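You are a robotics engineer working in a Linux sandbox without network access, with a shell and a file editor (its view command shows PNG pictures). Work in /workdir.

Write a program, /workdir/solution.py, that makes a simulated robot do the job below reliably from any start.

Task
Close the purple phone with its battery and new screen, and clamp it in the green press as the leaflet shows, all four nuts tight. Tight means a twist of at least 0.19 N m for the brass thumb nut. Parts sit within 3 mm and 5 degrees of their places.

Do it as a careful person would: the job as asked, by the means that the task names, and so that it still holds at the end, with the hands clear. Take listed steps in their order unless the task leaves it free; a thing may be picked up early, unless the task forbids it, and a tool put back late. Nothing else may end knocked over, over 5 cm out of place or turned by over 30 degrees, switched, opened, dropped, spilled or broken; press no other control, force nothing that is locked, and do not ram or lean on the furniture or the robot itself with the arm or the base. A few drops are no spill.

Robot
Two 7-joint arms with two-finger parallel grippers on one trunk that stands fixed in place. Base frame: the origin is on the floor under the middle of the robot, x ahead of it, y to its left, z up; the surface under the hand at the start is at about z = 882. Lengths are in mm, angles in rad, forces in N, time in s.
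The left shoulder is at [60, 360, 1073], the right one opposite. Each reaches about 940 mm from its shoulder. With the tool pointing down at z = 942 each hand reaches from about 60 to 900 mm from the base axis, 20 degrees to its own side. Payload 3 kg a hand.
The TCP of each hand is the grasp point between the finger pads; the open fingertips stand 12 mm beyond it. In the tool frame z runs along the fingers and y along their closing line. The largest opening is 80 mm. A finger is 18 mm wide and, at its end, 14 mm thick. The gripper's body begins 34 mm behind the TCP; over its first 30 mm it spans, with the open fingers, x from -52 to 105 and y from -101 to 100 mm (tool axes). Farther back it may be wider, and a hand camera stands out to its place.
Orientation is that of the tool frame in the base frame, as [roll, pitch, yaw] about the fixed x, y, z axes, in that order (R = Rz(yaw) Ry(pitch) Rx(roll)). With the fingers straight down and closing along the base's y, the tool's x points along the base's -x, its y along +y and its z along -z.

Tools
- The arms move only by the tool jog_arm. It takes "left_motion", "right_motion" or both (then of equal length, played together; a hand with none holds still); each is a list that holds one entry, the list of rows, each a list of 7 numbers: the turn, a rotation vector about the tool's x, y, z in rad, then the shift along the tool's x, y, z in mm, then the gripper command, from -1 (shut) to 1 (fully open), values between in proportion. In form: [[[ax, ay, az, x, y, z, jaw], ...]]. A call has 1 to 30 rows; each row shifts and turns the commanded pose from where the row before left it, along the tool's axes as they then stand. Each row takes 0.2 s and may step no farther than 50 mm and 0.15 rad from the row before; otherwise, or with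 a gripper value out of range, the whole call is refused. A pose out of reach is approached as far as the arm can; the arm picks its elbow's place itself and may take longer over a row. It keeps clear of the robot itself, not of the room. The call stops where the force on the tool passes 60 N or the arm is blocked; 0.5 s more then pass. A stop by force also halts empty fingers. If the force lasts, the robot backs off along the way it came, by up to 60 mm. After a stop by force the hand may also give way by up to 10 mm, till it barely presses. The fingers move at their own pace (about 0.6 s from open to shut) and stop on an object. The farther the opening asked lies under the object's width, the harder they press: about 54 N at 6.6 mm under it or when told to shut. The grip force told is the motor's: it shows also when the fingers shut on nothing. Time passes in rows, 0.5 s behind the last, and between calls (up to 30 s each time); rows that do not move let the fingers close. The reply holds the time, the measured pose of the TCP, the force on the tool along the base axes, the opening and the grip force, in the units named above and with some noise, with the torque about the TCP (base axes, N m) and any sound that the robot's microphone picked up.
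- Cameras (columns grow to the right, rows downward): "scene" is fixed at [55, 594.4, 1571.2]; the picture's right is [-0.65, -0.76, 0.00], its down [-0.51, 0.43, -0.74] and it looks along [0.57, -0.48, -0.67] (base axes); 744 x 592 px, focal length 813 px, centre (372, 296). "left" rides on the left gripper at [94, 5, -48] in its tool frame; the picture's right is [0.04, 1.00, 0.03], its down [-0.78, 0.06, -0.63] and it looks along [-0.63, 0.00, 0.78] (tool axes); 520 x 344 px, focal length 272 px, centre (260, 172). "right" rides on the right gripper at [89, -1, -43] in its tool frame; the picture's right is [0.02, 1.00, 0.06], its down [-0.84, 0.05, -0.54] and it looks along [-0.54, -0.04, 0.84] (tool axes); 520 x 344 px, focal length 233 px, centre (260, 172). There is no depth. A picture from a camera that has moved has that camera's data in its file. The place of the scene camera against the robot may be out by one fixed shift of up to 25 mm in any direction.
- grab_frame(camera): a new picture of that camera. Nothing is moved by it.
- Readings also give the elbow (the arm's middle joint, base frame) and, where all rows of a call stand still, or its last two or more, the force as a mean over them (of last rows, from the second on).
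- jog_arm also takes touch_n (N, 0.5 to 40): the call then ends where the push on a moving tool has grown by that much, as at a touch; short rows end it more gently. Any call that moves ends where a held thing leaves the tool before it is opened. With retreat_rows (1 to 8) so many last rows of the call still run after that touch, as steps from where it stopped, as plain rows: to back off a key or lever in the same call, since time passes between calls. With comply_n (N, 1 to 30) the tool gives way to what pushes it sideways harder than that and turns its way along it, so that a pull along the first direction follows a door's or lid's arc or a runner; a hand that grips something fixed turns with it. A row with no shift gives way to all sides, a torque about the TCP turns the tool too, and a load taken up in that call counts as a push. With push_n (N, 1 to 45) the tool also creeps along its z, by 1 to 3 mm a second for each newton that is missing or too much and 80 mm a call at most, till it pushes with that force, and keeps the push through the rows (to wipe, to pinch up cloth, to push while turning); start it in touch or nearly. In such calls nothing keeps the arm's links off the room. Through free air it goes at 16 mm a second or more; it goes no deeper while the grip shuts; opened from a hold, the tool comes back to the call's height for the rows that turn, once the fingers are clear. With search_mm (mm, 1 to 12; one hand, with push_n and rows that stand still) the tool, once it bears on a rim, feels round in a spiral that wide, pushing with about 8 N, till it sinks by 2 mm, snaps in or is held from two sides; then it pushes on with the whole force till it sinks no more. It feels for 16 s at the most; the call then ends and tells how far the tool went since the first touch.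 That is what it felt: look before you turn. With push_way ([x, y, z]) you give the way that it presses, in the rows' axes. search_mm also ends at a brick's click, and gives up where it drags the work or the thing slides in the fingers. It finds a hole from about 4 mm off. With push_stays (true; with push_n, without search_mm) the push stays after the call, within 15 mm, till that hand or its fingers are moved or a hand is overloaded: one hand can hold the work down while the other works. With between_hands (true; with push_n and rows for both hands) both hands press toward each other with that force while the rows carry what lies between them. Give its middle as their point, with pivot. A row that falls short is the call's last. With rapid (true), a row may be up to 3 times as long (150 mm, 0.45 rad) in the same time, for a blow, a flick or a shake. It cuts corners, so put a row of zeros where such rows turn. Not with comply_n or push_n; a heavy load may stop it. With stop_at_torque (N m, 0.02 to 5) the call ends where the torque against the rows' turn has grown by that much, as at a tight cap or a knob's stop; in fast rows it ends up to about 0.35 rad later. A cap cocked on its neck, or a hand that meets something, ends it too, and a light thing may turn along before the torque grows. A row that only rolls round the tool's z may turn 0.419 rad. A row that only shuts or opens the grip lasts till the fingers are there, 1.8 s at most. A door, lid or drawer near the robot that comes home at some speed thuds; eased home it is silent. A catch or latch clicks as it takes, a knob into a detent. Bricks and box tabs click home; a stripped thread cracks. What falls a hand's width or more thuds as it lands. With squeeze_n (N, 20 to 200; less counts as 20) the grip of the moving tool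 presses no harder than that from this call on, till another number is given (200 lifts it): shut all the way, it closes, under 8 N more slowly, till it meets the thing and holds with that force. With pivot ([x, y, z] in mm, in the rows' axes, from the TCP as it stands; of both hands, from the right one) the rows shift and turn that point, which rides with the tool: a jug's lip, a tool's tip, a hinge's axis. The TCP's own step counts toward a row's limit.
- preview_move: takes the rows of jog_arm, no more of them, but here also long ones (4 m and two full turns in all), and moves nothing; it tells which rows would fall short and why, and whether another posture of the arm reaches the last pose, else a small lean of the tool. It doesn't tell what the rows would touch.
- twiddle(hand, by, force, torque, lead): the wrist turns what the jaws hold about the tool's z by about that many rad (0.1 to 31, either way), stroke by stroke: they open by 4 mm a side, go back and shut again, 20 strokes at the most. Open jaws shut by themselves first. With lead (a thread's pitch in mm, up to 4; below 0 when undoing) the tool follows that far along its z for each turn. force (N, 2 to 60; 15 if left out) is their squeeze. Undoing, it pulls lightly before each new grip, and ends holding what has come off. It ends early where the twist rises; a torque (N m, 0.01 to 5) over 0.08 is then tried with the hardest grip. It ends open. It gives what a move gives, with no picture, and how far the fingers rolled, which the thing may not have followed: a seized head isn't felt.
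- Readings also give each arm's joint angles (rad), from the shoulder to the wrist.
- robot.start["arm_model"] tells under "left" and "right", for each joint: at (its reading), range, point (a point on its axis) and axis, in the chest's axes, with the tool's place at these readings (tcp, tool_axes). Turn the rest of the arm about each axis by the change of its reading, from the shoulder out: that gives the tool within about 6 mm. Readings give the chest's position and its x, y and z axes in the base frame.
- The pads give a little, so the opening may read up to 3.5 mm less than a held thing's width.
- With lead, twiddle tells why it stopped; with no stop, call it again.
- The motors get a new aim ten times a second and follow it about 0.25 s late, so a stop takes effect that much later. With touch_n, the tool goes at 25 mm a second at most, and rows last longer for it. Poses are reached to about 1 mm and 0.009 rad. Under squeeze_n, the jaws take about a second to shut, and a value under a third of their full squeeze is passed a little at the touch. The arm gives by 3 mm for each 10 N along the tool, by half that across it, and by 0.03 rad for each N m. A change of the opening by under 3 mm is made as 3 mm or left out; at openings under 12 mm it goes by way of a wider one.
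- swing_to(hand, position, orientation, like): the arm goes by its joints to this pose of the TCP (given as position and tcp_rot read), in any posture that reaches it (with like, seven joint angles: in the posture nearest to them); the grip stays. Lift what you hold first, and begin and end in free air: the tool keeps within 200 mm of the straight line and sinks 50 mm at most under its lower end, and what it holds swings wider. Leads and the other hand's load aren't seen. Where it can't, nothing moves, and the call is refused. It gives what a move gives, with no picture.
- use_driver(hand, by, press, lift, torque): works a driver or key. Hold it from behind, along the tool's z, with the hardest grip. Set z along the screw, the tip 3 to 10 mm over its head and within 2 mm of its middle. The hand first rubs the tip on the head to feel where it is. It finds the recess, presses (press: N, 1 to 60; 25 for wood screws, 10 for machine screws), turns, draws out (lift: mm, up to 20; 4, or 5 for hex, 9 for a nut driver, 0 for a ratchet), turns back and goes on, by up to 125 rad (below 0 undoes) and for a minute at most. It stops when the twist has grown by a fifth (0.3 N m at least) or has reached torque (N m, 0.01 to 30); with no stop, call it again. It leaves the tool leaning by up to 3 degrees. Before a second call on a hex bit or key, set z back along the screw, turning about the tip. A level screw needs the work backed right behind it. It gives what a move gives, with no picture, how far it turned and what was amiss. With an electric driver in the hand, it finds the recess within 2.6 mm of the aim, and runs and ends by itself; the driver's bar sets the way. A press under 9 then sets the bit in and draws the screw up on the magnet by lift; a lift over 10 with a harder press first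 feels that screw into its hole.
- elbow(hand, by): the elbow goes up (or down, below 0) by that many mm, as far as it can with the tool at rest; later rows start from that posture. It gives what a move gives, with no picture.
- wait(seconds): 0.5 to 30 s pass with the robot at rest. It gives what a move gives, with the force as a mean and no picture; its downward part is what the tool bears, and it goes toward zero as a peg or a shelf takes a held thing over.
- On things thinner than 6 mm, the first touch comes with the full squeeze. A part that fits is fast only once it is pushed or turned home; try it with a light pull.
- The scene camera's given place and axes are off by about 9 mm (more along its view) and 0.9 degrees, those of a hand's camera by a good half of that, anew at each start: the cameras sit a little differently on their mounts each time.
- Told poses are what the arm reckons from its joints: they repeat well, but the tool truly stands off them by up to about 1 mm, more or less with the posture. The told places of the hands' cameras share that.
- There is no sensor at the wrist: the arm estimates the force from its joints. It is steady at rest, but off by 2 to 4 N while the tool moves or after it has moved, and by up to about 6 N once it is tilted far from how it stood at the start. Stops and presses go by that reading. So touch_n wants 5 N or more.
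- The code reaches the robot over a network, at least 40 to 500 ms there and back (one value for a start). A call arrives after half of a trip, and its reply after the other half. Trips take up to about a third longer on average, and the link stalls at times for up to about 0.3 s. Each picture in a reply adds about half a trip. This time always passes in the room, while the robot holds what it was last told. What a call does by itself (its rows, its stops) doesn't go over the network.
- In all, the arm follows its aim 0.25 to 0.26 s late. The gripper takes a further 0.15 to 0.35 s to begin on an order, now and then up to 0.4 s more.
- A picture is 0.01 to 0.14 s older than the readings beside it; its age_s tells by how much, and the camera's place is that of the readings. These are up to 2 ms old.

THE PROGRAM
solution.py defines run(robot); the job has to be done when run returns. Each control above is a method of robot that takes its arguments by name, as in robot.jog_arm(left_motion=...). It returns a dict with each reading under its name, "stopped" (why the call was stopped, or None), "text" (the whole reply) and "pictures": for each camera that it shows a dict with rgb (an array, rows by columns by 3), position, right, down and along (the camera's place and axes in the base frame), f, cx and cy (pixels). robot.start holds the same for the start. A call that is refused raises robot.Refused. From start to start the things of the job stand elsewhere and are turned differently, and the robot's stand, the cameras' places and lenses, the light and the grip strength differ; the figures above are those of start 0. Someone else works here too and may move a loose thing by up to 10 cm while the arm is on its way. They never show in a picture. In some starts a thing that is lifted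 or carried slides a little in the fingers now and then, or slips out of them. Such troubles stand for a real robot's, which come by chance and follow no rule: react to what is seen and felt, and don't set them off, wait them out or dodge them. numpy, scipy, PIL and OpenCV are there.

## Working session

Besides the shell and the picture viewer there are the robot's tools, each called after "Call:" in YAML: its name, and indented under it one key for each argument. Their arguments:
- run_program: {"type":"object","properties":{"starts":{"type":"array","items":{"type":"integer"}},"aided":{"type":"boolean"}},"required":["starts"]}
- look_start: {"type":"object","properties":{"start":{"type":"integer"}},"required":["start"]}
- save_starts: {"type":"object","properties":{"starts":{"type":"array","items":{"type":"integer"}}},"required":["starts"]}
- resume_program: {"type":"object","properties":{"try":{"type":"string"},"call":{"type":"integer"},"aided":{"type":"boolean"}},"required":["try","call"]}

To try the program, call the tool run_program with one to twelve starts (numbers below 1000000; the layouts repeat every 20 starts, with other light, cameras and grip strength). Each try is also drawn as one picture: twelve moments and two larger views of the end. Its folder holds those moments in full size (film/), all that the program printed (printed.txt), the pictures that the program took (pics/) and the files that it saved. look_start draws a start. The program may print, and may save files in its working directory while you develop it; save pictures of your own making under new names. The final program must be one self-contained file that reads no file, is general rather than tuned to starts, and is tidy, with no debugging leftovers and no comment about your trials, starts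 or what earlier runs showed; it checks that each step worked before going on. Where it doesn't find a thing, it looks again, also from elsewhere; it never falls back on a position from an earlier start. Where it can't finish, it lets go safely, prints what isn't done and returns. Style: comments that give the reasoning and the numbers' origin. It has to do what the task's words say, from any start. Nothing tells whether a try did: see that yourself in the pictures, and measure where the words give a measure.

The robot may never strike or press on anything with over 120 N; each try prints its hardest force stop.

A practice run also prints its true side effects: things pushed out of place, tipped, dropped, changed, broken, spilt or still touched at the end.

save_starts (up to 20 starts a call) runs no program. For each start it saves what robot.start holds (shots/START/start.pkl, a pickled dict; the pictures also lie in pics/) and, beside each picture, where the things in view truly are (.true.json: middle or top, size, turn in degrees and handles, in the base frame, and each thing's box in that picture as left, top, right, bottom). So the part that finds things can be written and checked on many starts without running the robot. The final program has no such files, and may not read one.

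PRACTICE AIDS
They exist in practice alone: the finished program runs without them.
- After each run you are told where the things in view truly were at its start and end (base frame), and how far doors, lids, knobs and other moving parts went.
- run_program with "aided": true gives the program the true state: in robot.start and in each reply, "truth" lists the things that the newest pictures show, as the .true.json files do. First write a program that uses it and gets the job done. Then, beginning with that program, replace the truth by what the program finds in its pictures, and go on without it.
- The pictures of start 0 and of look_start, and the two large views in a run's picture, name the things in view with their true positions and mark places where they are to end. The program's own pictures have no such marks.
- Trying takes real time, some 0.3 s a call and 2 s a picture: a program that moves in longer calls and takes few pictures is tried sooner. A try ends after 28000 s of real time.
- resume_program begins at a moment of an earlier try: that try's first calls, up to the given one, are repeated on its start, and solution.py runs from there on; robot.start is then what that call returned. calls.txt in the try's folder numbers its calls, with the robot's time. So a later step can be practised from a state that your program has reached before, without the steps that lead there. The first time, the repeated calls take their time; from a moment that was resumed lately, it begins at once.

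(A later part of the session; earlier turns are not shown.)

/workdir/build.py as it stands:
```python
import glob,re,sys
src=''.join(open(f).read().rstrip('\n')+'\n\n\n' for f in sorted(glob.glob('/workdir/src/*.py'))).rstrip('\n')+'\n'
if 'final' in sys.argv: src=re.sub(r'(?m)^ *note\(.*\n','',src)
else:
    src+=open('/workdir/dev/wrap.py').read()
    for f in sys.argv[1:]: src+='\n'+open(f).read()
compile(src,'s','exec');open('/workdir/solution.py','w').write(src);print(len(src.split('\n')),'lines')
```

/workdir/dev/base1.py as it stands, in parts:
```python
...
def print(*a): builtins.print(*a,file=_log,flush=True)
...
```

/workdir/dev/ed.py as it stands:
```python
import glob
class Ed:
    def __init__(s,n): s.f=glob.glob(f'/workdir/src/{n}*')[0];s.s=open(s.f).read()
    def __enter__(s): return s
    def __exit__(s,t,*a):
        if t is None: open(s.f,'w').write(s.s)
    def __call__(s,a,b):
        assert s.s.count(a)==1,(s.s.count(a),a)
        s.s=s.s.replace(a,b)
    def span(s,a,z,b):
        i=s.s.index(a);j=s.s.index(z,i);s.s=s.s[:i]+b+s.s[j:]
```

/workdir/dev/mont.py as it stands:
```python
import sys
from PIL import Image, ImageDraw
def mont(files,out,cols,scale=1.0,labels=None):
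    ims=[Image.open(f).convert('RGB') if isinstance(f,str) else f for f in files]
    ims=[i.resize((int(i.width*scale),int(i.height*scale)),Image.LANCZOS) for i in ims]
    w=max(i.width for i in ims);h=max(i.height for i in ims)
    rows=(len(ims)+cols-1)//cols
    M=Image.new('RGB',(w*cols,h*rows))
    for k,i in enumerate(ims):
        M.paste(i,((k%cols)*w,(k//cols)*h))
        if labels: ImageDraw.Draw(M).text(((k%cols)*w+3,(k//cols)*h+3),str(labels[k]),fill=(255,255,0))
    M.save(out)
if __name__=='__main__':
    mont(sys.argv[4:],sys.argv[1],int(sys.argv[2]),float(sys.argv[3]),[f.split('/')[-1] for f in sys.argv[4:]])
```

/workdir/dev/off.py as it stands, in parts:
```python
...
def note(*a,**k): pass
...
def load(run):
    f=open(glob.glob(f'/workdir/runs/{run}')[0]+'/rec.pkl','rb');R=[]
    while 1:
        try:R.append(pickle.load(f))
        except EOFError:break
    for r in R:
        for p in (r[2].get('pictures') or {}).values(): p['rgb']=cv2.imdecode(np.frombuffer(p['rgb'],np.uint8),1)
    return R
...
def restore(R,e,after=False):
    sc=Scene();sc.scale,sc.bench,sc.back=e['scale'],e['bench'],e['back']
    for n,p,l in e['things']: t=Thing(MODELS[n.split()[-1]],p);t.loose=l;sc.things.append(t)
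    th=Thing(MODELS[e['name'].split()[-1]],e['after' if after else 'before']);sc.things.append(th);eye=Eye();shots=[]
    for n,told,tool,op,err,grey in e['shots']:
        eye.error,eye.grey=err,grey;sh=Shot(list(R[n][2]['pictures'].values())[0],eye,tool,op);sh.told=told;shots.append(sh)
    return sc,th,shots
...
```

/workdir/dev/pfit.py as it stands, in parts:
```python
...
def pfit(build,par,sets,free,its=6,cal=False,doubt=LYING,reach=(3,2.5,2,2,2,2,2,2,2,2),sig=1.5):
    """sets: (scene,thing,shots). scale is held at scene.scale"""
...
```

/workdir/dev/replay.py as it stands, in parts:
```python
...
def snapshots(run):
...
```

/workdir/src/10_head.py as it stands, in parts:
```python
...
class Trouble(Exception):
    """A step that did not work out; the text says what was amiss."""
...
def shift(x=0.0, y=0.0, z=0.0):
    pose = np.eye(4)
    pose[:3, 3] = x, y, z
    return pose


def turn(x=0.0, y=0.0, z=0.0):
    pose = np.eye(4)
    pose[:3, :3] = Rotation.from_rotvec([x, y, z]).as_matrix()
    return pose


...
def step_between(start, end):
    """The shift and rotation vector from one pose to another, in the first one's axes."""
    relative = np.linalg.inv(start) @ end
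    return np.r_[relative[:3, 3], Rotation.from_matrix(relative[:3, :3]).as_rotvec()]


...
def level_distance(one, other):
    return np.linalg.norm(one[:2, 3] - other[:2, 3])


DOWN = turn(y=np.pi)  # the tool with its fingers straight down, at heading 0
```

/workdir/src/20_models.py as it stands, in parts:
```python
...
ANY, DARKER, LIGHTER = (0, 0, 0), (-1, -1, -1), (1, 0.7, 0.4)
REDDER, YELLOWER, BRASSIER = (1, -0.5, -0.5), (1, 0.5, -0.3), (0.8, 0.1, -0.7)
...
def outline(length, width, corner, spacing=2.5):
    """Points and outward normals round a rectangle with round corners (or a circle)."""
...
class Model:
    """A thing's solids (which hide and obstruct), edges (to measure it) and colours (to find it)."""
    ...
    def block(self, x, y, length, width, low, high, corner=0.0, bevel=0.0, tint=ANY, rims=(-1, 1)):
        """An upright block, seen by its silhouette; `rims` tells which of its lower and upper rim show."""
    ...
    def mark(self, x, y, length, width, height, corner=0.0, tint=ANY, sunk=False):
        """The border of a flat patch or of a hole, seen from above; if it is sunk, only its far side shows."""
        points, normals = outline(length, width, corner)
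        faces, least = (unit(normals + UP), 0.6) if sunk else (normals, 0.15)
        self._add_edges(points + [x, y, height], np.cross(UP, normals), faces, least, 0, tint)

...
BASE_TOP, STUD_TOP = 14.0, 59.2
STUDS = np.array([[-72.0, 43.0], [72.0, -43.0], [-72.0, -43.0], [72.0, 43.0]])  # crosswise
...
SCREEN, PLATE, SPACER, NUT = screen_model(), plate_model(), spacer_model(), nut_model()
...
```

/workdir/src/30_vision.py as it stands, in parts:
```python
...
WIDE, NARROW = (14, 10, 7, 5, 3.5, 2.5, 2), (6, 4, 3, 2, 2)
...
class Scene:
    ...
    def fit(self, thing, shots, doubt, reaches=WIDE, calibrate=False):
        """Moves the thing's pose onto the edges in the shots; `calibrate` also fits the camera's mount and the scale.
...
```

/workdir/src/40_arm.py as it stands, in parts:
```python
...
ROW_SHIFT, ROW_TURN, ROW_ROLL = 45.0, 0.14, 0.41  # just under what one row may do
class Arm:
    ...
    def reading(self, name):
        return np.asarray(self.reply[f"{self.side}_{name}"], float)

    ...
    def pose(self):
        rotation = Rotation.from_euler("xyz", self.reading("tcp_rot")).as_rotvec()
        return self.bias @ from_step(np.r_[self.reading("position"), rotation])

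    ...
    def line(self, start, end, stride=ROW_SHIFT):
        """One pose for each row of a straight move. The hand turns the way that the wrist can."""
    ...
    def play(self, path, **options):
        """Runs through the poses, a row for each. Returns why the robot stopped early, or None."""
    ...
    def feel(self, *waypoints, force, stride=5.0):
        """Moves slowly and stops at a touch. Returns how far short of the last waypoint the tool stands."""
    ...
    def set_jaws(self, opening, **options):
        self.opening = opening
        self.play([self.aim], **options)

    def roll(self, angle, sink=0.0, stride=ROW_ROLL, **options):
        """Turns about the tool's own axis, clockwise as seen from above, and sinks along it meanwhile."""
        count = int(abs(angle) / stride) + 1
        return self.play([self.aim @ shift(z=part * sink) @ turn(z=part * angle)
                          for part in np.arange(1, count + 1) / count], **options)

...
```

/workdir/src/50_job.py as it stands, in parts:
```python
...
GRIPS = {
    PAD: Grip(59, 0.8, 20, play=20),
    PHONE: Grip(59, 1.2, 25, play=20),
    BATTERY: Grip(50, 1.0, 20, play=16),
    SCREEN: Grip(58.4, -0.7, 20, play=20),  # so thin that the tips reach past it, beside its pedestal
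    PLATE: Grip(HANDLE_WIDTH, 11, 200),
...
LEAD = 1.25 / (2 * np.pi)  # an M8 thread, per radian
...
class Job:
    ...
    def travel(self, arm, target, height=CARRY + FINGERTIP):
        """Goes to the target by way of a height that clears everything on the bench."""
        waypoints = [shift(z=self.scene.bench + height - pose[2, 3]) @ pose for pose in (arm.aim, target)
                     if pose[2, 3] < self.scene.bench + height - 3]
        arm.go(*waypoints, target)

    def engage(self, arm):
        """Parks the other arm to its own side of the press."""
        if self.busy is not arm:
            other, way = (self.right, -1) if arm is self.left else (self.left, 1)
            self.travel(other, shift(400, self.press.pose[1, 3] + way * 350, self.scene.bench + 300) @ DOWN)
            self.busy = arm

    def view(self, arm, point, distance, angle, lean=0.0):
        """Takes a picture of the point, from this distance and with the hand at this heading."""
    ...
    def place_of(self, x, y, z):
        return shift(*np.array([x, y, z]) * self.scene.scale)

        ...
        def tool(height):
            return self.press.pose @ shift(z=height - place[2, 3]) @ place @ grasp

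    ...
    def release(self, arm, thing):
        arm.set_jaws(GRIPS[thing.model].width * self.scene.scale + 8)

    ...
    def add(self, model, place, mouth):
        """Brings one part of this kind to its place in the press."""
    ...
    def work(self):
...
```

```bash
cd /workdir/dev && cat > e1.py <<'E'
from ed import Ed
with Ed(20) as r:
    r('''def outline(length, width, corner, spacing=2.5):
    """Points and outward normals round a rectangle with round corners (or a circle)."""
    points, normals = [], []
''','''def outline(length, width, corner):
    """Points and outward normals round a rectangle with round corners (or a circle)."""
    points, normals = [], []
    spacing = np.clip(max(length, width) / 16, 1.0, 2.5)  # small marks are sharp, and so count for more
''')
    r('''    model.block(0, 0, 62, 50, 0, 3.8, corner=2.3, rims=())  # its sides mirror the ground and do not show
    model.mark(0, 0, 61.25, 50.0, 3.6, corner=2.3)
''','''    model.block(0, 0, 62, 50, 0, 4, corner=2.3, bevel=1.0, rims=(1,))  # its sides mirror the ground and do not show
    model.mark(14.6, -15.05, 22.7, 9.8, 4.0, tint=LIGHTER)  # the bar code
''')
    r('''corner=4.9, bevel=0.4, tint=DARKER)''','''corner=4.9, bevel=0.4, tint=DARKER, rims=(1,))''')
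E
python e1.py; cat > t14.py <<'E'
from off import *
from pfit import pfit
R=load('012_start0');S=snapshots('012_start0');ims=[]
for e in S:
    if e['name'] in('battery','screen') and e['who'] in('measure_held','pick','inspect'):
        sc,th,shots=restore(R,e)
        if e['who']=='measure_held':
            if 'g' not in globals() or g[0]!=e['name']: g=e['name'],np.linalg.inv(shots[0].tool)@th.pose
            th.pose=shots[0].tool@g[1]
        b=th.pose;q=sc.fit(th,shots,e['doubt'],*e['a']);print(e['name'],e['who'],round(q,2),step_between(b,th.pose)*K,'old',step_between(b,e['after'])*K)
sets=[]
for e in S:
    if e['name']=='battery' and e['who'] in('pick',): sets.append(restore(R,e,True))
def bat(L,W,bev,sx,sl,cx,cl,bx,by,bl,bw):
    m=Model('battery',62,50,4,np.pi);m.block(0,0,L,W,0,4,corner=2.3,bevel=bev,rims=(1,));m.mark(bx,by,bl,bw,4,tint=LIGHTER);m.mark(sx,0,sl,47.7,4,tint=DARKER);m.mark(cx,13.95,cl,12.4,4.2,tint=YELLOWER);return m
p=dict(L=62.01,W=50.01,bev=1.,sx=-26.85,sl=7.3,cx=-26.9,cl=5.6,bx=14.6,by=-15.05,bl=22.7,bw=9.8)
pfit(bat,p,sets,['W','bev','sl','cx','cl','bx','by','bl','bw'])
E
python t14.py
```

```text
battery pick 0.95 [-0.13 -0.02  0.14 -0.11 -0.42  1.35] old [-0.13 -0.05 -0.04 -0.04  0.79  0.04]
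battery measure_held 0.97 [-0.   -0.16 -0.57  1.96 -2.79  6.03] old [-1.39 -0.03 -0.88  1.04 -3.5   7.66]
battery measure_held 0.95 [-0.86 -0.19 -1.25 -1.07  7.87 -2.15] old [  0.39   0.02  -1.63   2.09 -54.     8.22]
battery inspect 0.97 [  1.19  -0.22   0.91 -18.41  18.63   7.72] old [ 0.54 -0.35 -0.65 -1.84 64.48  1.51]
screen pick 1.0 [ 0.07 -0.11  0.   -0.24  1.64 -0.31] old [ 0.07 -0.11  0.04  0.03  1.45 -0.04]
screen measure_held 0.94 [ 0.22 -0.7   0.39 -2.33 -1.72 -0.31] old [ 0.26 -0.73  0.4  -0.89 -1.29 -0.47]
screen measure_held 0.76 [-0.03 -0.28  0.38 -1.05 -2.2   1.59] old [ 1.69 -0.33  0.5   0.03 -4.04  0.61]
screen inspect 0.84 [-0.1  -0.14 -0.68 -5.52 -2.23  0.96] old [-0.22 -0.13 -0.6  -4.33 -2.75  1.12]
n 352 med 0.156 W=50.57(0.36) bev=1.13(0.34) sl=6.99(0.26) cx=-27.18(0.20) cl=5.39(0.28) bx=14.68(0.28) by=-15.10(0.15) bl=22.71(0.28) bw=9.99(0.16)
  pose [714.26 -52.55 893.89  -0.26  -0.09 171.85] share 0.96
```

```bash
cd /workdir/dev && cat > e2.py <<'E'
from ed import Ed
with Ed(20) as r:
    r("model.block(0, 0, 62, 50, 0, 4, corner=2.3, bevel=1.0, rims=(1,))  # its sides mirror the ground and do not show","model.block(0, 0, 62, 50.4, 0, 4, corner=2.3, bevel=1.0, rims=(1,))  # its sides mirror the ground: no lower rim")
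    r("14.6, -15.05, 22.7, 9.8,","14.65, -15.1, 22.7, 10.0,")
    r("-26.85, 0, 7.3,","-26.85, 0, 7.1,")
    r("-26.9, 13.95, 5.6,","-27.05, 13.95, 5.5,")
with Ed(50) as r:
    r('''            self.travel(other, shift(400, self.press.pose[1, 3] + way * 350, self.scene.bench + 300) @ DOWN)
''','''            aside = max(way * self.press.pose[1, 3] + 350, 380)
            self.travel(other, shift(380, way * aside, self.scene.bench + 320) @ DOWN)
''')
    r('''        thing.pose = shot.tool @ np.linalg.inv(grasp)
        share = self.scene.fit(thing, [shot], np.array([3, 0.5, 1, 0.005, 0.05, 0.01]))
''','''        thing.pose = shot.tool @ np.linalg.inv(grasp)
        share = self.scene.fit(thing, [shot], np.array([1, 0.5, 0.1, 0.003, 0.02, 0.01]), WIDE[2:])
        if share < 0.7:
            unmoved, thing.pose = thing.pose, shot.tool @ np.linalg.inv(grasp)
            slid = self.scene.fit(thing, [shot], np.array([5, 0.5, 3, 0.005, 0.2, 0.01]), (25, 20) + WIDE)
            note("  slid?", share, slid)
            if slid < share + 0.1:
                thing.pose = unmoved
''')
    r.span('''    def stroke_room''','''    def work(self)''','''    def nut_hold(self, arm, nut, twist):
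        """The tool's pose on a nut that is on its stud, as near to this twist of the wrist as the flats allow."""
        hold = nut.hold @ shift(z=max(nut.turned - IDLE_TURN, 0) * LEAD * self.scene.scale) @ turn(z=nut.turned)
        return hold @ turn(z=FLAT * np.ceil((arm.twist(hold) - twist) / FLAT))

    def stroke(self, arm, nut, angle, stride=ROW_ROLL, **options):
        """Turns the gripped nut by the angle, or as far as the wrist can. Tells if the robot stopped early."""
        before = arm.twist(arm.pose)
        angle = min(angle, before - arm.twist_range[0] - 0.3)
        stopped = arm.roll(angle, angle * LEAD * self.scene.scale, stride, **options)
        nut.turned += before - arm.twist(arm.pose)
        note("  stroke", angle, nut.turned / 2 / np.pi, bool(stopped), arm.pose, arm.reading("ft_force"), arm.wrist, arm.width, truth=nut, level=1)
        return stopped

    def take_nut(self, arm, nut, angle, squeeze):
        """Grips a nut on its stud, with the wrist wound back for a stroke of this angle."""
        twist = min(arm.twist_range.mean() + angle / 2 + FLAT, arm.twist_range[1] - 0.3)
        hold = self.nut_hold(arm, nut, twist)
        if level_distance(arm.aim, hold) < 5:
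            self.release(arm, nut)
            arm.play(arm.line(arm.aim, self.nut_hold(arm, nut, arm.twist(arm.aim) + FLAT / 2)))
            arm.roll(arm.twist(arm.aim) - arm.twist(hold))
        else:
            arm.opening = GRIPS[NUT].width * self.scene.scale + 8
            self.travel(arm, shift(z=14) @ hold)
            if arm.feel(hold, force=10) > 3:
                raise Trouble("the fingers do not get round a nut")
        arm.set_jaws(0.0, squeeze_n=squeeze)

    def run_down(self, arm, nut):
        nut.hold, nut.turned, nut.arm = shift(z=arm.pose[2, 3] - arm.aim[2, 3]) @ arm.aim, 0.0, arm
        self.stroke(arm, nut, 2 * np.pi, 0.3)
        seat = shift(z=arm.pose[2, 3] - arm.aim[2, 3]) @ arm.aim
        arm.play([shift(z=2.5) @ seat] * 2)
        note("  pull", arm.pose[2, 3] - seat[2, 3], arm.reading("ft_force"))
        arm.play([seat])
        while nut.turned < FREE_TURN - 0.3:
            self.take_nut(arm, nut, FREE_TURN - nut.turned, 20)
            self.stroke(arm, nut, FREE_TURN - nut.turned)
        nut.pose = shift(z=-(nut.turned - IDLE_TURN) * LEAD * self.scene.scale) @ nut.pose

    def tighten(self, nut):
        arm, before = nut.arm, nut.turned
        self.engage(arm)
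        self.take_nut(arm, nut, 1.6, 200)
        stopped = self.stroke(arm, nut, 1.5, 0.12, stop_at_torque=0.6)
        self.stroke(arm, nut, 0.08, 0.03)
        held, wrist = arm.reading("ft_torque")[2], arm.twist(arm.pose)
        self.release(arm, nut)
        twist = held - arm.reading("ft_torque")[2], (wrist - arm.twist(arm.pose)) / 0.03
        note("  twist", twist, bool(stopped), nut.turned - before, nut.turned / 2 / np.pi, truth=nut)
        return np.mean(twist) > 0.35 and (nut.turned - before < 0.4 or nut.turned > 7 * 2 * np.pi)

''')
    r('''        self.holds_on = []
''','')
    r.span('''        for x, y in STUDS:
            self.add(NUT''','''        self.view(self.busy''','''        nuts = [self.add(NUT, self.place_of(x, y, 58.7), STUD_TOP) for x, y in STUDS]
        for _ in range(9):
            note("ROUND")
            nuts = [nut for nut in nuts if not self.tighten(nut)]
''')
    r('''FLAT = np.pi / 6''','''IDLE_TURN, FREE_TURN = 0.5 * 2 * np.pi, 4.8 * 2 * np.pi
FLAT = np.pi / 6''')
E
python e2.py; cd ..; python build.py
```

```text
1193 lines
```

Call:
run_program:
  starts: [101,102,103,104,105,108,109,111,113,116,118,119]
  aided: true

```text
start 101: the program ran to its end; ended at 752 s after 454 calls; force stops 1, the hardest at 60 N; side effects: pr nut is still touched; picture: runs/013_start101/film.png
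truly, at the start (base frame, mm): green screen press middle [399.0, 92.0, 905.0], turned 3.0 degrees; red press pad middle [430.0, -124.0, 891.0], turned 10.0 degrees; open purple phone middle [347.0, 207.0, 891.0], turned -4.0 degrees; pouch battery middle [615.0, -112.0, 890.0], turned 10.0 degrees; replacement screen middle [414.0, -32.0, 889.0], turned 10.0 degrees; red press pad middle [629.0, -194.0, 891.0], turned 10.0 degrees; pressure plate middle [592.0, 22.0, 904.0], turned -80.0 degrees; nylon spacer middle [597.0, 247.0, 885.0], turned -9.0 degrees; nylon spacer middle [615.0, 187.0, 885.0], turned 4.0 degrees; nylon spacer middle [606.0, 153.0, 885.0], turned -16.0 degrees; nylon spacer middle [545.0, 247.0, 885.0], turned 100.0 degrees; brass thumb nut middle [563.0, 191.0, 888.0], turned 100.0 degrees; brass thumb nut middle [525.0, 139.0, 888.0], turned -110.0 degrees; brass thumb nut middle [510.0, 246.0, 888.0], turned 36.0 degrees; brass thumb nut middle [510.0, 199.0, 888.0], turned 115.0 degrees; phone mat middle [347.0, 207.0, 882.0], turned -94.0 degrees
truly, at the end (base frame, mm): green screen press middle [397.0, 93.0, 905.0], turned 1.0 degrees; pressure plate middle [396.0, 93.0, 929.0], turned 1.0 degrees; nylon spacer middle [467.0, 137.0, 924.0], turned -19.0 degrees; nylon spacer middle [326.0, 50.0, 923.0], turned -23.0 degrees; nylon spacer middle [468.0, 51.0, 924.0], turned -45.0 degrees; nylon spacer middle [325.0, 135.0, 923.0], turned 101.0 degrees; brass thumb nut middle [467.0, 136.0, 934.0], turned 103.0 degrees; brass thumb nut middle [468.0, 52.0, 935.0], turned -160.0 degrees; brass thumb nut middle [326.0, 50.0, 934.0], turned 128.0 degrees; brass thumb nut middle [325.0, 134.0, 934.0], turned -38.0 degrees; phone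 mat middle [347.0, 207.0, 882.0], turned -94.0 degrees; screen mat middle [422.0, -77.0, 882.0], turned -80.0 degrees; press parts mat middle [594.0, 15.0, 882.0], turned -80.0 degrees; corroded circuit board middle [392.0, -366.0, 877.0], turned -100.0 degrees; bath lid middle [620.0, -437.0, 990.0], turned to -0.0 degrees (shut 0.0, open 105.0); bath run key middle [536.0, -514.0, 928.0], slid to -0.0 (shut 0.0, open 2.0)
truly, parts that move: bath lid turns from 0 (shut) to 105 (open) degrees: -0 at the start, -0 to -0 on the way, -0 at the end; bath run key slides from 0 (shut) to 2 (open) mm: -0 at the start, -0 to -0 on the way, -0 at the end
Not done: the fingers do not get round a nut

start 102: the program ran to its end; ended at 152 s after 102 calls; force stops 0; side effects: none; picture: runs/013_start102/film.png
truly, at the start (base frame, mm): green screen press middle [579.0, 152.0, 899.0], turned -6.0 degrees; red press pad middle [580.0, -43.0, 884.0], turned -5.0 degrees; open purple phone middle [529.0, 281.0, 886.0], turned 3.0 degrees; pouch battery middle [772.0, -89.0, 884.0], turned -171.0 degrees; replacement screen middle [587.0, 44.0, 883.0], turned -5.0 degrees; red press pad middle [771.0, -175.0, 885.0], turned 1.0 degrees; pressure plate middle [763.0, 24.0, 899.0], turned 104.0 degrees; nylon spacer middle [801.0, 273.0, 879.0], turned 77.0 degrees; nylon spacer middle [798.0, 226.0, 879.0], turned 3.0 degrees; nylon spacer middle [816.0, 150.0, 879.0], turned -66.0 degrees; nylon spacer middle [729.0, 240.0, 879.0], turned 102.0 degrees; brass thumb nut middle [760.0, 214.0, 882.0], turned 41.0 degrees; brass thumb nut middle [754.0, 169.0, 882.0], turned -27.0 degrees; brass thumb nut middle [726.0, 284.0, 882.0], turned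 -155.0 degrees; brass thumb nut middle [714.0, 145.0, 882.0], turned -35.0 degrees; phone mat middle [529.0, 281.0, 876.0], turned -87.0 degrees
truly, at the end (base frame, mm): green screen press middle [579.0, 152.0, 899.0], turned -6.0 degrees; red press pad middle [579.0, 153.0, 887.0], turned -6.0 degrees; open purple phone middle [579.0, 152.0, 894.0], turned -6.0 degrees; pouch battery middle [772.0, -89.0, 884.0], turned -171.0 degrees; replacement screen middle [587.0, 44.0, 883.0], turned -5.0 degrees; red press pad middle [771.0, -175.0, 885.0], turned 1.0 degrees; pressure plate middle [763.0, 24.0, 899.0], turned 104.0 degrees; nylon spacer middle [801.0, 273.0, 879.0], turned 77.0 degrees; nylon spacer middle [798.0, 226.0, 879.0], turned 3.0 degrees; nylon spacer middle [816.0, 150.0, 879.0], turned -66.0 degrees; nylon spacer middle [729.0, 240.0, 879.0], turned 102.0 degrees; brass thumb nut middle [760.0, 214.0, 882.0], turned 41.0 degrees; brass thumb nut middle [754.0, 169.0, 882.0], turned -27.0 degrees; brass thumb nut middle [726.0, 284.0, 882.0], turned -155.0 degrees; brass thumb nut middle [714.0, 145.0, 882.0], turned -35.0 degrees; press parts mat middle [767.0, 44.0, 876.0], turned -89.0 degrees
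truly, parts that move: bath run key slides from 0 (shut) to 2 (open) mm: -0 at the start, -0 to -0 on the way, -0 at the end; bath lid turns from 0 (shut) to 105 (open) degrees: -0 at the start, -0 to -0 on the way, -0 at the end
Not done: the battery could not be put in

start 103: the program ran to its end; ended at 471 s after 273 calls; force stops 0; side effects: none; picture: runs/013_start103/film.png
truly, at the start (base frame, mm): green screen press middle [452.0, 94.0, 918.0], turned -3.0 degrees; red press pad middle [465.0, -119.0, 904.0], turned -4.0 degrees; open purple phone middle [497.0, 214.0, 906.0], turned 0.0 degrees; pouch battery middle [646.0, -167.0, 902.0], turned -18.0 degrees; replacement screen middle [471.0, -30.0, 903.0], turned -4.0 degrees; red press pad middle [640.0, -253.0, 903.0], turned -4.0 degrees; pressure plate middle [637.0, -24.0, 917.0], turned 100.0 degrees; nylon spacer middle [681.0, 120.0, 898.0], turned -22.0 degrees; nylon spacer middle [679.0, 166.0, 898.0], turned 125.0 degrees; nylon spacer middle [651.0, 111.0, 898.0], turned 15.0 degrees; nylon spacer middle [662.0, 224.0, 898.0], turned 10.0 degrees; brass thumb nut middle [716.0, 192.0, 901.0], turned -149.0 degrees; brass thumb nut middle [607.0, 108.0, 901.0], turned -125.0 degrees; brass thumb nut middle [615.0, 220.0, 901.0], turned -23.0 degrees; brass thumb nut middle [640.0, 156.0, 901.0], turned -51.0 degrees; phone mat middle [497.0, 214.0, 896.0], turned -90.0 degrees
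truly, at the end (base frame, mm): green screen press middle [452.0, 92.0, 918.0], turned -2.0 degrees; red press pad middle [452.0, 91.0, 906.0], turned -2.0 degrees; pressure plate middle [451.0, 92.0, 941.0], turned -2.0 degrees; nylon spacer middle [520.0, 47.0, 936.0], turned -24.0 degrees; nylon spacer middle [379.0, 53.0, 936.0], turned 123.0 degrees; nylon spacer middle [524.0, 130.0, 936.0], turned 26.0 degrees; brass thumb nut middle [716.0, 192.0, 901.0], turned -149.0 degrees; brass thumb nut middle [383.0, 136.0, 948.0], turned 4.0 degrees; brass thumb nut middle [690.0, 76.0, 901.0], turned -53.0 degrees; screen press leaflet middle [841.0, 10.0, 1023.0], turned -94.0 degrees; press parts mat middle [657.0, -26.0, 895.0], turned -94.0 degrees; phone mat middle [497.0, 214.0, 896.0], turned -90.0 degrees; screen mat middle [468.0, -74.0, 895.0], turned -94.0 degrees; bath lid middle [574.0, -471.0, 1004.0], turned to -0.0 degrees (shut 0.0, open 105.0); bath run key middle [473.0, -526.0, 941.0], slid to -0.0 (shut 0.0, open 2.0); corroded circuit board middle [394.0, -335.0, 891.0], turned -85.0 degrees
truly, parts that move: bath lid turns from 0 (shut) to 105 (open) degrees: -0 at the start, -0 to -0 on the way, -0 at the end; bath run key slides from 0 (shut) to 2 (open) mm: -0 at the start, -0 to -0 on the way, -0 at the end
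Not done: the nut could not be put in

start 104: the program ran to its end; ended at 916 s after 507 calls; force stops 1, the hardest at 60 N; side effects: none; picture: runs/013_start104/film.png
truly, at the start (base frame, mm): green screen press middle [381.0, 130.0, 903.0], turned 5.0 degrees; red press pad middle [426.0, -65.0, 891.0], turned 4.0 degrees; open purple phone middle [355.0, 271.0, 890.0], turned -2.0 degrees; pouch battery middle [607.0, -81.0, 889.0], turned 9.0 degrees; replacement screen middle [421.0, 22.0, 889.0], turned 4.0 degrees; red press pad middle [612.0, -167.0, 890.0], turned 4.0 degrees; pressure plate middle [598.0, 76.0, 903.0], turned 96.0 degrees; nylon spacer middle [627.0, 319.0, 884.0], turned 108.0 degrees; nylon spacer middle [620.0, 256.0, 884.0], turned -56.0 degrees; nylon spacer middle [631.0, 188.0, 884.0], turned 23.0 degrees; nylon spacer middle [598.0, 288.0, 884.0], turned -17.0 degrees; brass thumb nut middle [572.0, 252.0, 887.0], turned 105.0 degrees; brass thumb nut middle [543.0, -71.0, 887.0], turned -145.0 degrees; brass thumb nut middle [522.0, 275.0, 887.0], turned -46.0 degrees; brass thumb nut middle [540.0, 228.0, 887.0], turned 142.0 degrees; phone mat middle [355.0, 271.0, 881.0], turned -92.0 degrees
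truly, at the end (base frame, mm): green screen press middle [378.0, 130.0, 903.0], turned 6.0 degrees; pressure plate middle [377.0, 130.0, 925.0], turned -174.0 degrees; nylon spacer middle [442.0, 177.0, 920.0], turned 119.0 degrees; nylon spacer middle [449.0, 96.0, 921.0], turned 27.0 degrees; nylon spacer middle [306.0, 163.0, 920.0], turned -15.0 degrees; brass thumb nut middle [442.0, 177.0, 931.0], turned 68.0 degrees; brass thumb nut middle [450.0, 96.0, 931.0], turned -116.0 degrees; brass thumb nut middle [315.0, 83.0, 931.0], turned 138.0 degrees; brass thumb nut middle [307.0, 164.0, 931.0], turned 35.0 degrees; phone mat middle [355.0, 271.0, 881.0], turned -92.0 degrees; screen mat middle [424.0, -20.0, 881.0], turned -86.0 degrees; bath lid middle [581.0, -398.0, 989.0], turned to -0.0 degrees (shut 0.0, open 105.0); bath run key middle [490.0, -466.0, 927.0], slid to -0.0 (shut 0.0, open 2.0); press parts mat middle [596.0, 60.0, 881.0], turned -86.0 degrees; corroded circuit board middle [352.0, -302.0, 876.0], turned 93.0 degrees; ultrasonic cleaning bath middle [555.0, -399.0, 930.0], turned -86.0 degrees
truly, parts that move: bath lid turns from 0 (shut) to 105 (open) degrees: -0 at the start, -0 to -0 on the way, -0 at the end; bath run key slides from 0 (shut) to 2 (open) mm: -0 at the start, -0 to -0 on the way, -0 at the end

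start 105: the program ran to its end; ended at 407 s after 269 calls; force stops 0; side effects: pr nut is still touched; picture: runs/013_start105/film.png
truly, at the start (base frame, mm): green screen press middle [348.0, 184.0, 918.0], turned -4.0 degrees; red press pad middle [357.0, -33.0, 904.0], turned 6.0 degrees; open purple phone middle [345.0, 315.0, 905.0], turned 15.0 degrees; pouch battery middle [599.0, -28.0, 902.0], turned -139.0 degrees; replacement screen middle [347.0, 61.0, 902.0], turned 6.0 degrees; red press pad middle [618.0, -113.0, 903.0], turned 13.0 degrees; pressure plate middle [573.0, 103.0, 917.0], turned 96.0 degrees; nylon spacer middle [577.0, 336.0, 897.0], turned -115.0 degrees; nylon spacer middle [566.0, 291.0, 897.0], turned -87.0 degrees; nylon spacer middle [486.0, 286.0, 897.0], turned -70.0 degrees; nylon spacer middle [526.0, 341.0, 897.0], turned -30.0 degrees; brass thumb nut middle [542.0, 225.0, 900.0], turned -89.0 degrees; brass thumb nut middle [529.0, -10.0, 900.0], turned -174.0 degrees; brass thumb nut middle [469.0, 330.0, 900.0], turned -63.0 degrees; brass thumb nut middle [484.0, 216.0, 900.0], turned 100.0 degrees; bath lid middle [615.0, -322.0, 1003.0], turned to -0.0 degrees (shut 0.0, open 105.0)
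truly, at the end (base frame, mm): green screen press middle [351.0, 182.0, 918.0], turned -4.0 degrees; pressure plate middle [351.0, 182.0, 941.0], turned 175.0 degrees; nylon spacer middle [424.0, 219.0, 936.0], turned -129.0 degrees; nylon spacer middle [418.0, 135.0, 936.0], turned -101.0 degrees; nylon spacer middle [284.0, 229.0, 936.0], turned -66.0 degrees; nylon spacer middle [278.0, 145.0, 936.0], turned -17.0 degrees; brass thumb nut middle [280.0, 228.0, 960.0], turned -2.0 degrees; brass thumb nut middle [529.0, -10.0, 900.0], turned -174.0 degrees; brass thumb nut middle [284.0, 229.0, 947.0], turned 42.0 degrees; brass thumb nut middle [541.0, 287.0, 900.0], turned 97.0 degrees; phone mat middle [345.0, 315.0, 895.0], turned -75.0 degrees; screen mat middle [352.0, 15.0, 895.0], turned -84.0 degrees; bath run key middle [535.0, -404.0, 940.0], slid to -0.0 (shut 0.0, open 2.0); bath lid middle [615.0, -322.0, 1003.0], turned to -0.0 degrees (shut 0.0, open 105.0); press parts mat middle [568.0, 109.0, 894.0], turned -77.0 degrees; corroded circuit board middle [379.0, -250.0, 890.0], turned 138.0 degrees
truly, parts that move: bath lid turns from 0 (shut) to 105 (open) degrees: -0 at the start, -0 to -0 on the way, -0 at the end; bath run key slides from 0 (shut) to 2 (open) mm: -0 at the start, -0 to -0 on the way, -0 at the end
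Not done: the nut does not go in

start 108: the program ran to its end; ended at 257 s after 164 calls; force stops 0; side effects: none; picture: runs/013_start108/film.png
truly, at the start (base frame, mm): green screen press middle [415.0, 86.0, 900.0], turned 11.0 degrees; red press pad middle [402.0, -140.0, 886.0], turned -14.0 degrees; open purple phone middle [475.0, 213.0, 888.0], turned -7.0 degrees; pouch battery middle [594.0, -189.0, 885.0], turned -164.0 degrees; replacement screen middle [422.0, -58.0, 884.0], turned -14.0 degrees; red press pad middle [583.0, -280.0, 886.0], turned -7.0 degrees; pressure plate middle [612.0, -48.0, 899.0], turned 83.0 degrees; nylon spacer middle [677.0, 167.0, 880.0], turned 145.0 degrees; nylon spacer middle [694.0, 112.0, 880.0], turned 135.0 degrees; nylon spacer middle [524.0, -59.0, 875.0], turned 1.0 degrees; nylon spacer middle [651.0, 185.0, 880.0], turned -78.0 degrees; brass thumb nut middle [634.0, 153.0, 883.0], turned -138.0 degrees; brass thumb nut middle [625.0, 106.0, 883.0], turned -139.0 degrees; brass thumb nut middle [601.0, 193.0, 883.0], turned 28.0 degrees; brass thumb nut middle [585.0, 107.0, 883.0], turned -113.0 degrees; phone mat middle [475.0, 213.0, 878.0], turned -97.0 degrees
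truly, at the end (base frame, mm): green screen press middle [415.0, 86.0, 900.0], turned 11.0 degrees; red press pad middle [415.0, 87.0, 888.0], turned 11.0 degrees; open purple phone middle [415.0, 86.0, 894.0], turned 11.0 degrees; replacement screen middle [415.0, 86.0, 899.0], turned 12.0 degrees; pressure plate middle [414.0, 86.0, 922.0], turned 11.0 degrees; nylon spacer middle [677.0, 167.0, 880.0], turned 145.0 degrees; nylon spacer middle [694.0, 112.0, 880.0], turned 135.0 degrees; nylon spacer middle [524.0, -59.0, 875.0], turned 1.0 degrees; nylon spacer middle [651.0, 185.0, 880.0], turned -78.0 degrees; brass thumb nut middle [634.0, 153.0, 883.0], turned -138.0 degrees; brass thumb nut middle [625.0, 106.0, 883.0], turned -139.0 degrees; brass thumb nut middle [601.0, 193.0, 883.0], turned 28.0 degrees; brass thumb nut middle [585.0, 107.0, 883.0], turned -113.0 degrees; press parts mat middle [611.0, -55.0, 878.0], turned -97.0 degrees; screen mat middle [413.0, -98.0, 877.0], turned -104.0 degrees; corroded circuit board middle [349.0, -216.0, 873.0], turned 76.0 degrees
truly, parts that move: bath lid turns from 0 (shut) to 105 (open) degrees: -0 at the start, -0 to -0 on the way, -0 at the end
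Not done: the spacer could not be put in

start 109: the program ran to its end; ended at 292 s after 188 calls; force stops 0; side effects: pr spacer is still touched; picture: runs/013_start109/film.png
truly, at the start (base frame, mm): green screen press middle [456.0, 121.0, 911.0], turned -14.0 degrees; red press pad middle [437.0, -104.0, 896.0], turned -16.0 degrees; open purple phone middle [493.0, 227.0, 898.0], turned -10.0 degrees; pouch battery middle [595.0, -171.0, 895.0], turned -2.0 degrees; replacement screen middle [459.0, -24.0, 895.0], turned -16.0 degrees; red press pad middle [574.0, -263.0, 896.0], turned -14.0 degrees; pressure plate middle [642.0, -43.0, 909.0], turned -107.0 degrees; nylon spacer middle [715.0, 176.0, 890.0], turned -30.0 degrees; nylon spacer middle [613.0, 109.0, 890.0], turned 37.0 degrees; nylon spacer middle [687.0, 61.0, 890.0], turned 21.0 degrees; nylon spacer middle [659.0, 188.0, 890.0], turned -75.0 degrees; brass thumb nut middle [686.0, 141.0, 893.0], turned -56.0 degrees; brass thumb nut middle [641.0, 88.0, 893.0], turned 161.0 degrees; brass thumb nut middle [606.0, 207.0, 892.0], turned -50.0 degrees; brass thumb nut middle [620.0, 149.0, 893.0], turned 20.0 degrees; phone mat middle [493.0, 227.0, 888.0], turned -100.0 degrees
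truly, at the end (base frame, mm): green screen press middle [456.0, 121.0, 911.0], turned -14.0 degrees; red press pad middle [457.0, 120.0, 898.0], turned -14.0 degrees; pressure plate middle [457.0, 121.0, 933.0], turned 167.0 degrees; nylon spacer middle [715.0, 176.0, 890.0], turned -30.0 degrees; nylon spacer middle [399.0, 177.0, 928.0], turned 84.0 degrees; nylon spacer middle [514.0, 64.0, 928.0], turned 8.0 degrees; nylon spacer middle [379.0, 96.0, 930.0], turned -82.0 degrees; brass thumb nut middle [686.0, 141.0, 893.0], turned -56.0 degrees; brass thumb nut middle [641.0, 87.0, 893.0], turned 161.0 degrees; brass thumb nut middle [606.0, 207.0, 892.0], turned -50.0 degrees; brass thumb nut middle [620.0, 149.0, 893.0], turned 20.0 degrees; phone mat middle [493.0, 227.0, 888.0], turned -100.0 degrees; screen mat middle [449.0, -63.0, 888.0], turned -106.0 degrees; bath lid middle [473.0, -467.0, 996.0], turned to -0.0 degrees (shut 0.0, open 105.0); press parts mat middle [628.0, -42.0, 887.0], turned -104.0 degrees; bath run key middle [366.0, -505.0, 933.0], slid to -0.0 (shut 0.0, open 2.0)
truly, parts that move: bath lid turns from 0 (shut) to 105 (open) degrees: -0 at the start, -0 to -0 on the way, -0 at the end; bath run key slides from 0 (shut) to 2 (open) mm: -0 at the start, -0 to -0 on the way, -0 at the end
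Not done: the spacer does not go in

start 111: the program ran to its end; ended at 1151 s after 626 calls; force stops 0; side effects: pr nut on the floor; picture: runs/013_start111/film.png
truly, at the start (base frame, mm): green screen press middle [434.0, 77.0, 909.0], turned 4.0 degrees; red press pad middle [449.0, -146.0, 897.0], turned -6.0 degrees; open purple phone middle [468.0, 187.0, 898.0], turned 1.0 degrees; pouch battery middle [625.0, -187.0, 894.0], turned -4.0 degrees; replacement screen middle [459.0, -56.0, 895.0], turned -6.0 degrees; red press pad middle [609.0, -272.0, 895.0], turned -8.0 degrees; pressure plate middle [635.0, -24.0, 908.0], turned -96.0 degrees; nylon spacer middle [707.0, 201.0, 890.0], turned -46.0 degrees; nylon spacer middle [682.0, 142.0, 890.0], turned -148.0 degrees; nylon spacer middle [715.0, 83.0, 890.0], turned 36.0 degrees; nylon spacer middle [593.0, 79.0, 890.0], turned -86.0 degrees; brass thumb nut middle [569.0, -166.0, 892.0], turned 4.0 degrees; brass thumb nut middle [645.0, 103.0, 892.0], turned 95.0 degrees; brass thumb nut middle [613.0, 186.0, 892.0], turned 71.0 degrees; brass thumb nut middle [608.0, 145.0, 892.0], turned 35.0 degrees; press parts mat middle [640.0, -47.0, 887.0], turned -98.0 degrees
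truly, at the end (base frame, mm): green screen press middle [492.0, 204.0, 909.0], turned -120.0 degrees; pressure plate middle [493.0, 204.0, 934.0], turned 60.0 degrees; nylon spacer middle [493.0, 125.0, 924.0], turned -161.0 degrees; nylon spacer middle [423.0, 166.0, 932.0], turned 24.0 degrees; nylon spacer middle [491.0, 283.0, 935.0], turned 11.0 degrees; nylon spacer middle [561.0, 242.0, 927.0], turned -86.0 degrees; brass thumb nut middle [328.0, 47.0, 893.0], turned -81.0 degrees; brass thumb nut middle [536.0, 16.0, 888.0], turned -147.0 degrees; brass thumb nut middle [493.0, 125.0, 935.0], turned 66.0 degrees; brass thumb nut middle [891.0, 551.0, 8.0], turned 67.0 degrees; screen mat middle [454.0, -100.0, 888.0], turned -96.0 degrees; phone mat middle [597.0, 204.0, 887.0], turned 158.0 degrees; bath lid middle [557.0, -497.0, 996.0], turned to -0.0 degrees (shut 0.0, open 105.0); bath run key middle [455.0, -549.0, 933.0], slid to -0.0 (shut 0.0, open 2.0); corroded circuit board middle [395.0, -294.0, 882.0], turned 100.0 degrees; press parts mat middle [654.0, -52.0, 887.0], turned -101.0 degrees
truly, parts that move: bath lid turns from 0 (shut) to 105 (open) degrees: -0 at the start, -0 to -0 on the way, -0 at the end; bath run key slides from 0 (shut) to 2 (open) mm: -0 at the start, -0 to -0 on the way, -0 at the end

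start 113: the program ran to its end; ended at 1184 s after 566 calls; force stops 0; side effects: none; picture: runs/013_start113/film.png
truly, at the start (base frame, mm): green screen press middle [400.0, 66.0, 903.0], turned -1.0 degrees; red press pad middle [401.0, -138.0, 890.0], turned 4.0 degrees; open purple phone middle [364.0, 190.0, 891.0], turned 4.0 degrees; pouch battery middle [583.0, -158.0, 888.0], turned -176.0 degrees; replacement screen middle [396.0, -52.0, 888.0], turned 4.0 degrees; red press pad middle [586.0, -246.0, 889.0], turned 1.0 degrees; pressure plate middle [577.0, -21.0, 903.0], turned -118.0 degrees; nylon spacer middle [634.0, 229.0, 883.0], turned -85.0 degrees; nylon spacer middle [506.0, -152.0, 878.0], turned -113.0 degrees; nylon spacer middle [609.0, 129.0, 883.0], turned -47.0 degrees; nylon spacer middle [567.0, 223.0, 883.0], turned 121.0 degrees; brass thumb nut middle [579.0, 171.0, 886.0], turned -99.0 degrees; brass thumb nut middle [582.0, 100.0, 886.0], turned -25.0 degrees; brass thumb nut middle [533.0, 204.0, 886.0], turned 2.0 degrees; brass thumb nut middle [517.0, 120.0, 886.0], turned 170.0 degrees; corroded circuit board middle [359.0, -230.0, 876.0], turned -92.0 degrees
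truly, at the end (base frame, mm): green screen press middle [400.0, 62.0, 903.0], turned 0.0 degrees; pressure plate middle [399.0, 63.0, 926.0], turned 180.0 degrees; nylon spacer middle [471.0, 104.0, 923.0], turned -52.0 degrees; nylon spacer middle [470.0, 21.0, 923.0], turned -53.0 degrees; brass thumb nut middle [432.0, 89.0, 931.0], turned 139.0 degrees; brass thumb nut middle [449.0, -22.0, 891.0], turned -179.0 degrees; brass thumb nut middle [330.0, 21.0, 931.0], turned 167.0 degrees; brass thumb nut middle [331.0, 104.0, 931.0], turned 178.0 degrees; phone mat middle [364.0, 190.0, 881.0], turned -86.0 degrees; screen mat middle [398.0, -94.0, 881.0], turned -87.0 degrees; bath lid middle [541.0, -469.0, 989.0], turned to -0.0 degrees (shut 0.0, open 105.0); press parts mat middle [582.0, -18.0, 880.0], turned -89.0 degrees; bath run key middle [446.0, -533.0, 926.0], slid to -0.0 (shut 0.0, open 2.0); corroded circuit board middle [342.0, -335.0, 876.0], turned 38.0 degrees; ultrasonic cleaning bath middle [515.0, -470.0, 930.0], turned -89.0 degrees; corroded circuit board middle [359.0, -230.0, 876.0], turned -92.0 degrees
truly, parts that move: bath lid turns from 0 (shut) to 105 (open) degrees: -0 at the start, -0 to -0 on the way, -0 at the end; bath run key slides from 0 (shut) to 2 (open) mm: -0 at the start, -0 to -0 on the way, -0 at the end

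start 116: the program ran to its end; ended at 764 s after 463 calls; force stops 0; side effects: none; picture: runs/013_start116/film.png
truly, at the start (base frame, mm): green screen press middle [340.0, 151.0, 914.0], turned 14.0 degrees; red press pad middle [404.0, -81.0, 900.0], turned 15.0 degrees; open purple phone middle [332.0, 269.0, 900.0], turned 8.0 degrees; pouch battery middle [588.0, -44.0, 898.0], turned 14.0 degrees; replacement screen middle [381.0, 6.0, 898.0], turned 15.0 degrees; red press pad middle [608.0, -125.0, 899.0], turned 14.0 degrees; pressure plate middle [554.0, 88.0, 913.0], turned -76.0 degrees; nylon spacer middle [540.0, 308.0, 893.0], turned 51.0 degrees; nylon spacer middle [563.0, 274.0, 893.0], turned 16.0 degrees; nylon spacer middle [467.0, 212.0, 893.0], turned 23.0 degrees; nylon spacer middle [475.0, 311.0, 893.0], turned -83.0 degrees; brass thumb nut middle [512.0, 254.0, 896.0], turned 104.0 degrees; brass thumb nut middle [524.0, 205.0, 896.0], turned 104.0 degrees; brass thumb nut middle [555.0, 237.0, 896.0], turned -156.0 degrees; brass thumb nut middle [456.0, 257.0, 896.0], turned 168.0 degrees; press parts mat middle [556.0, 81.0, 890.0], turned -76.0 degrees
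truly, at the end (base frame, mm): green screen press middle [340.0, 149.0, 914.0], turned 13.0 degrees; pressure plate middle [340.0, 148.0, 937.0], turned 14.0 degrees; nylon spacer middle [399.0, 206.0, 932.0], turned 56.0 degrees; nylon spacer middle [259.0, 173.0, 932.0], turned 168.0 degrees; nylon spacer middle [419.0, 124.0, 932.0], turned -80.0 degrees; brass thumb nut middle [280.0, 90.0, 943.0], turned -164.0 degrees; brass thumb nut middle [419.0, 124.0, 943.0], turned 102.0 degrees; brass thumb nut middle [399.0, 207.0, 943.0], turned -131.0 degrees; brass thumb nut middle [260.0, 174.0, 943.0], turned 174.0 degrees; phone mat middle [332.0, 269.0, 890.0], turned -82.0 degrees; screen mat middle [392.0, -37.0, 890.0], turned -75.0 degrees; press parts mat middle [556.0, 81.0, 890.0], turned -76.0 degrees; bath lid middle [619.0, -367.0, 999.0], turned to -0.0 degrees (shut 0.0, open 105.0); bath run key middle [541.0, -451.0, 936.0], slid to -0.0 (shut 0.0, open 2.0); corroded circuit board middle [388.0, -303.0, 885.0], turned 160.0 degrees; ultrasonic cleaning bath middle [594.0, -374.0, 939.0], turned -76.0 degrees
truly, parts that move: bath lid turns from 0 (shut) to 105 (open) degrees: -0 at the start, -0 to -0 on the way, -0 at the end; bath run key slides from 0 (shut) to 2 (open) mm: -0 at the start, -0 to -0 on the way, -0 at the end

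start 118: the program ran to its end; ended at 224 s after 146 calls; force stops 0; side effects: pr spacer is still touched; picture: runs/013_start118/film.png
truly, at the start (base frame, mm): green screen press middle [360.0, 277.0, 912.0], turned 13.0 degrees; red press pad middle [378.0, 70.0, 898.0], turned 13.0 degrees; open purple phone middle [336.0, 386.0, 900.0], turned 16.0 degrees; pouch battery middle [592.0, 65.0, 897.0], turned 160.0 degrees; replacement screen middle [358.0, 155.0, 897.0], turned 13.0 degrees; red press pad middle [614.0, -25.0, 898.0], turned 12.0 degrees; pressure plate middle [534.0, 229.0, 911.0], turned -69.0 degrees; nylon spacer middle [548.0, 435.0, 893.0], turned 93.0 degrees; nylon spacer middle [589.0, 394.0, 893.0], turned -109.0 degrees; nylon spacer middle [455.0, 391.0, 893.0], turned 93.0 degrees; nylon spacer middle [504.0, 445.0, 893.0], turned 9.0 degrees; brass thumb nut middle [526.0, 359.0, 896.0], turned -159.0 degrees; brass thumb nut middle [598.0, 334.0, 896.0], turned 73.0 degrees; brass thumb nut middle [477.0, 421.0, 896.0], turned 152.0 degrees; brass thumb nut middle [473.0, 321.0, 896.0], turned 157.0 degrees; phone mat middle [336.0, 386.0, 890.0], turned -74.0 degrees
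truly, at the end (base frame, mm): green screen press middle [360.0, 277.0, 912.0], turned 13.0 degrees; red press pad middle [360.0, 277.0, 900.0], turned 13.0 degrees; pressure plate middle [361.0, 276.0, 934.0], turned 13.0 degrees; nylon spacer middle [548.0, 435.0, 893.0], turned 93.0 degrees; nylon spacer middle [589.0, 394.0, 893.0], turned -109.0 degrees; nylon spacer middle [288.0, 300.0, 968.0], turned 96.0 degrees; nylon spacer middle [504.0, 445.0, 893.0], turned 9.0 degrees; brass thumb nut middle [526.0, 359.0, 896.0], turned -159.0 degrees; brass thumb nut middle [598.0, 334.0, 896.0], turned 73.0 degrees; brass thumb nut middle [477.0, 421.0, 896.0], turned 152.0 degrees; brass thumb nut middle [473.0, 321.0, 896.0], turned 157.0 degrees; phone mat middle [336.0, 386.0, 890.0], turned -74.0 degrees; screen mat middle [368.0, 113.0, 890.0], turned -77.0 degrees; press parts mat middle [568.0, 198.0, 890.0], turned -78.0 degrees; bath run key middle [546.0, -324.0, 936.0], slid to -0.0 (shut 0.0, open 2.0); bath lid middle [626.0, -243.0, 999.0], turned to -0.0 degrees (shut 0.0, open 105.0)
truly, parts that move: bath lid turns from 0 (shut) to 105 (open) degrees: -0 at the start, -0 to -0 on the way, -0 at the end; bath run key slides from 0 (shut) to 2 (open) mm: -0 at the start, -0 to -0 on the way, -0 at the end
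Not done: the left arm did not get where it was sent (it fell short)

start 119: the program ran to its end; ended at 262 s after 182 calls; force stops 0; side effects: none; picture: runs/013_start119/film.png
truly, at the start (base frame, mm): green screen press middle [425.0, 247.0, 907.0], turned 3.0 degrees; red press pad middle [459.0, 11.0, 891.0], turned 13.0 degrees; open purple phone middle [356.0, 353.0, 893.0], turned 7.0 degrees; pouch battery middle [669.0, 47.0, 890.0], turned 15.0 degrees; replacement screen middle [440.0, 98.0, 890.0], turned 13.0 degrees; red press pad middle [690.0, -32.0, 891.0], turned 15.0 degrees; pressure plate middle [635.0, 177.0, 905.0], turned -75.0 degrees; nylon spacer middle [623.0, 411.0, 886.0], turned -96.0 degrees; nylon spacer middle [525.0, 414.0, 881.0], turned -14.0 degrees; nylon spacer middle [642.0, 363.0, 886.0], turned -174.0 degrees; nylon spacer middle [570.0, 392.0, 886.0], turned 160.0 degrees; brass thumb nut middle [592.0, 341.0, 889.0], turned 105.0 degrees; brass thumb nut middle [604.0, 294.0, 889.0], turned 105.0 degrees; brass thumb nut middle [538.0, 293.0, 889.0], turned 163.0 degrees; brass thumb nut middle [663.0, 309.0, 889.0], turned -12.0 degrees; phone mat middle [356.0, 353.0, 883.0], turned -83.0 degrees
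truly, at the end (base frame, mm): green screen press middle [425.0, 247.0, 907.0], turned 3.0 degrees; pressure plate middle [425.0, 246.0, 930.0], turned 3.0 degrees; nylon spacer middle [623.0, 411.0, 886.0], turned -96.0 degrees; nylon spacer middle [525.0, 414.0, 881.0], turned -14.0 degrees; nylon spacer middle [642.0, 363.0, 886.0], turned -174.0 degrees; nylon spacer middle [352.0, 286.0, 925.0], turned 163.0 degrees; brass thumb nut middle [592.0, 341.0, 889.0], turned 105.0 degrees; brass thumb nut middle [604.0, 294.0, 889.0], turned 105.0 degrees; brass thumb nut middle [538.0, 293.0, 889.0], turned 163.0 degrees; brass thumb nut middle [663.0, 309.0, 889.0], turned -12.0 degrees; phone mat middle [356.0, 353.0, 883.0], turned -83.0 degrees; screen press leaflet middle [799.0, 292.0, 1003.0], turned -77.0 degrees; press parts mat middle [637.0, 171.0, 883.0], turned -75.0 degrees; bath run key middle [626.0, -353.0, 929.0], slid to -0.0 (shut 0.0, open 2.0); corroded circuit board middle [455.0, -190.0, 879.0], turned 124.0 degrees; screen mat middle [449.0, 55.0, 883.0], turned -77.0 degrees
truly, parts that move: bath lid turns from 0 (shut) to 105 (open) degrees: -0 at the start, -0 to -0 on the way, -0 at the end; bath run key slides from 0 (shut) to 2 (open) mm: -0 at the start, -0 to -0 on the way, -0 at the end
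Not done: the spacer could not be put in
```

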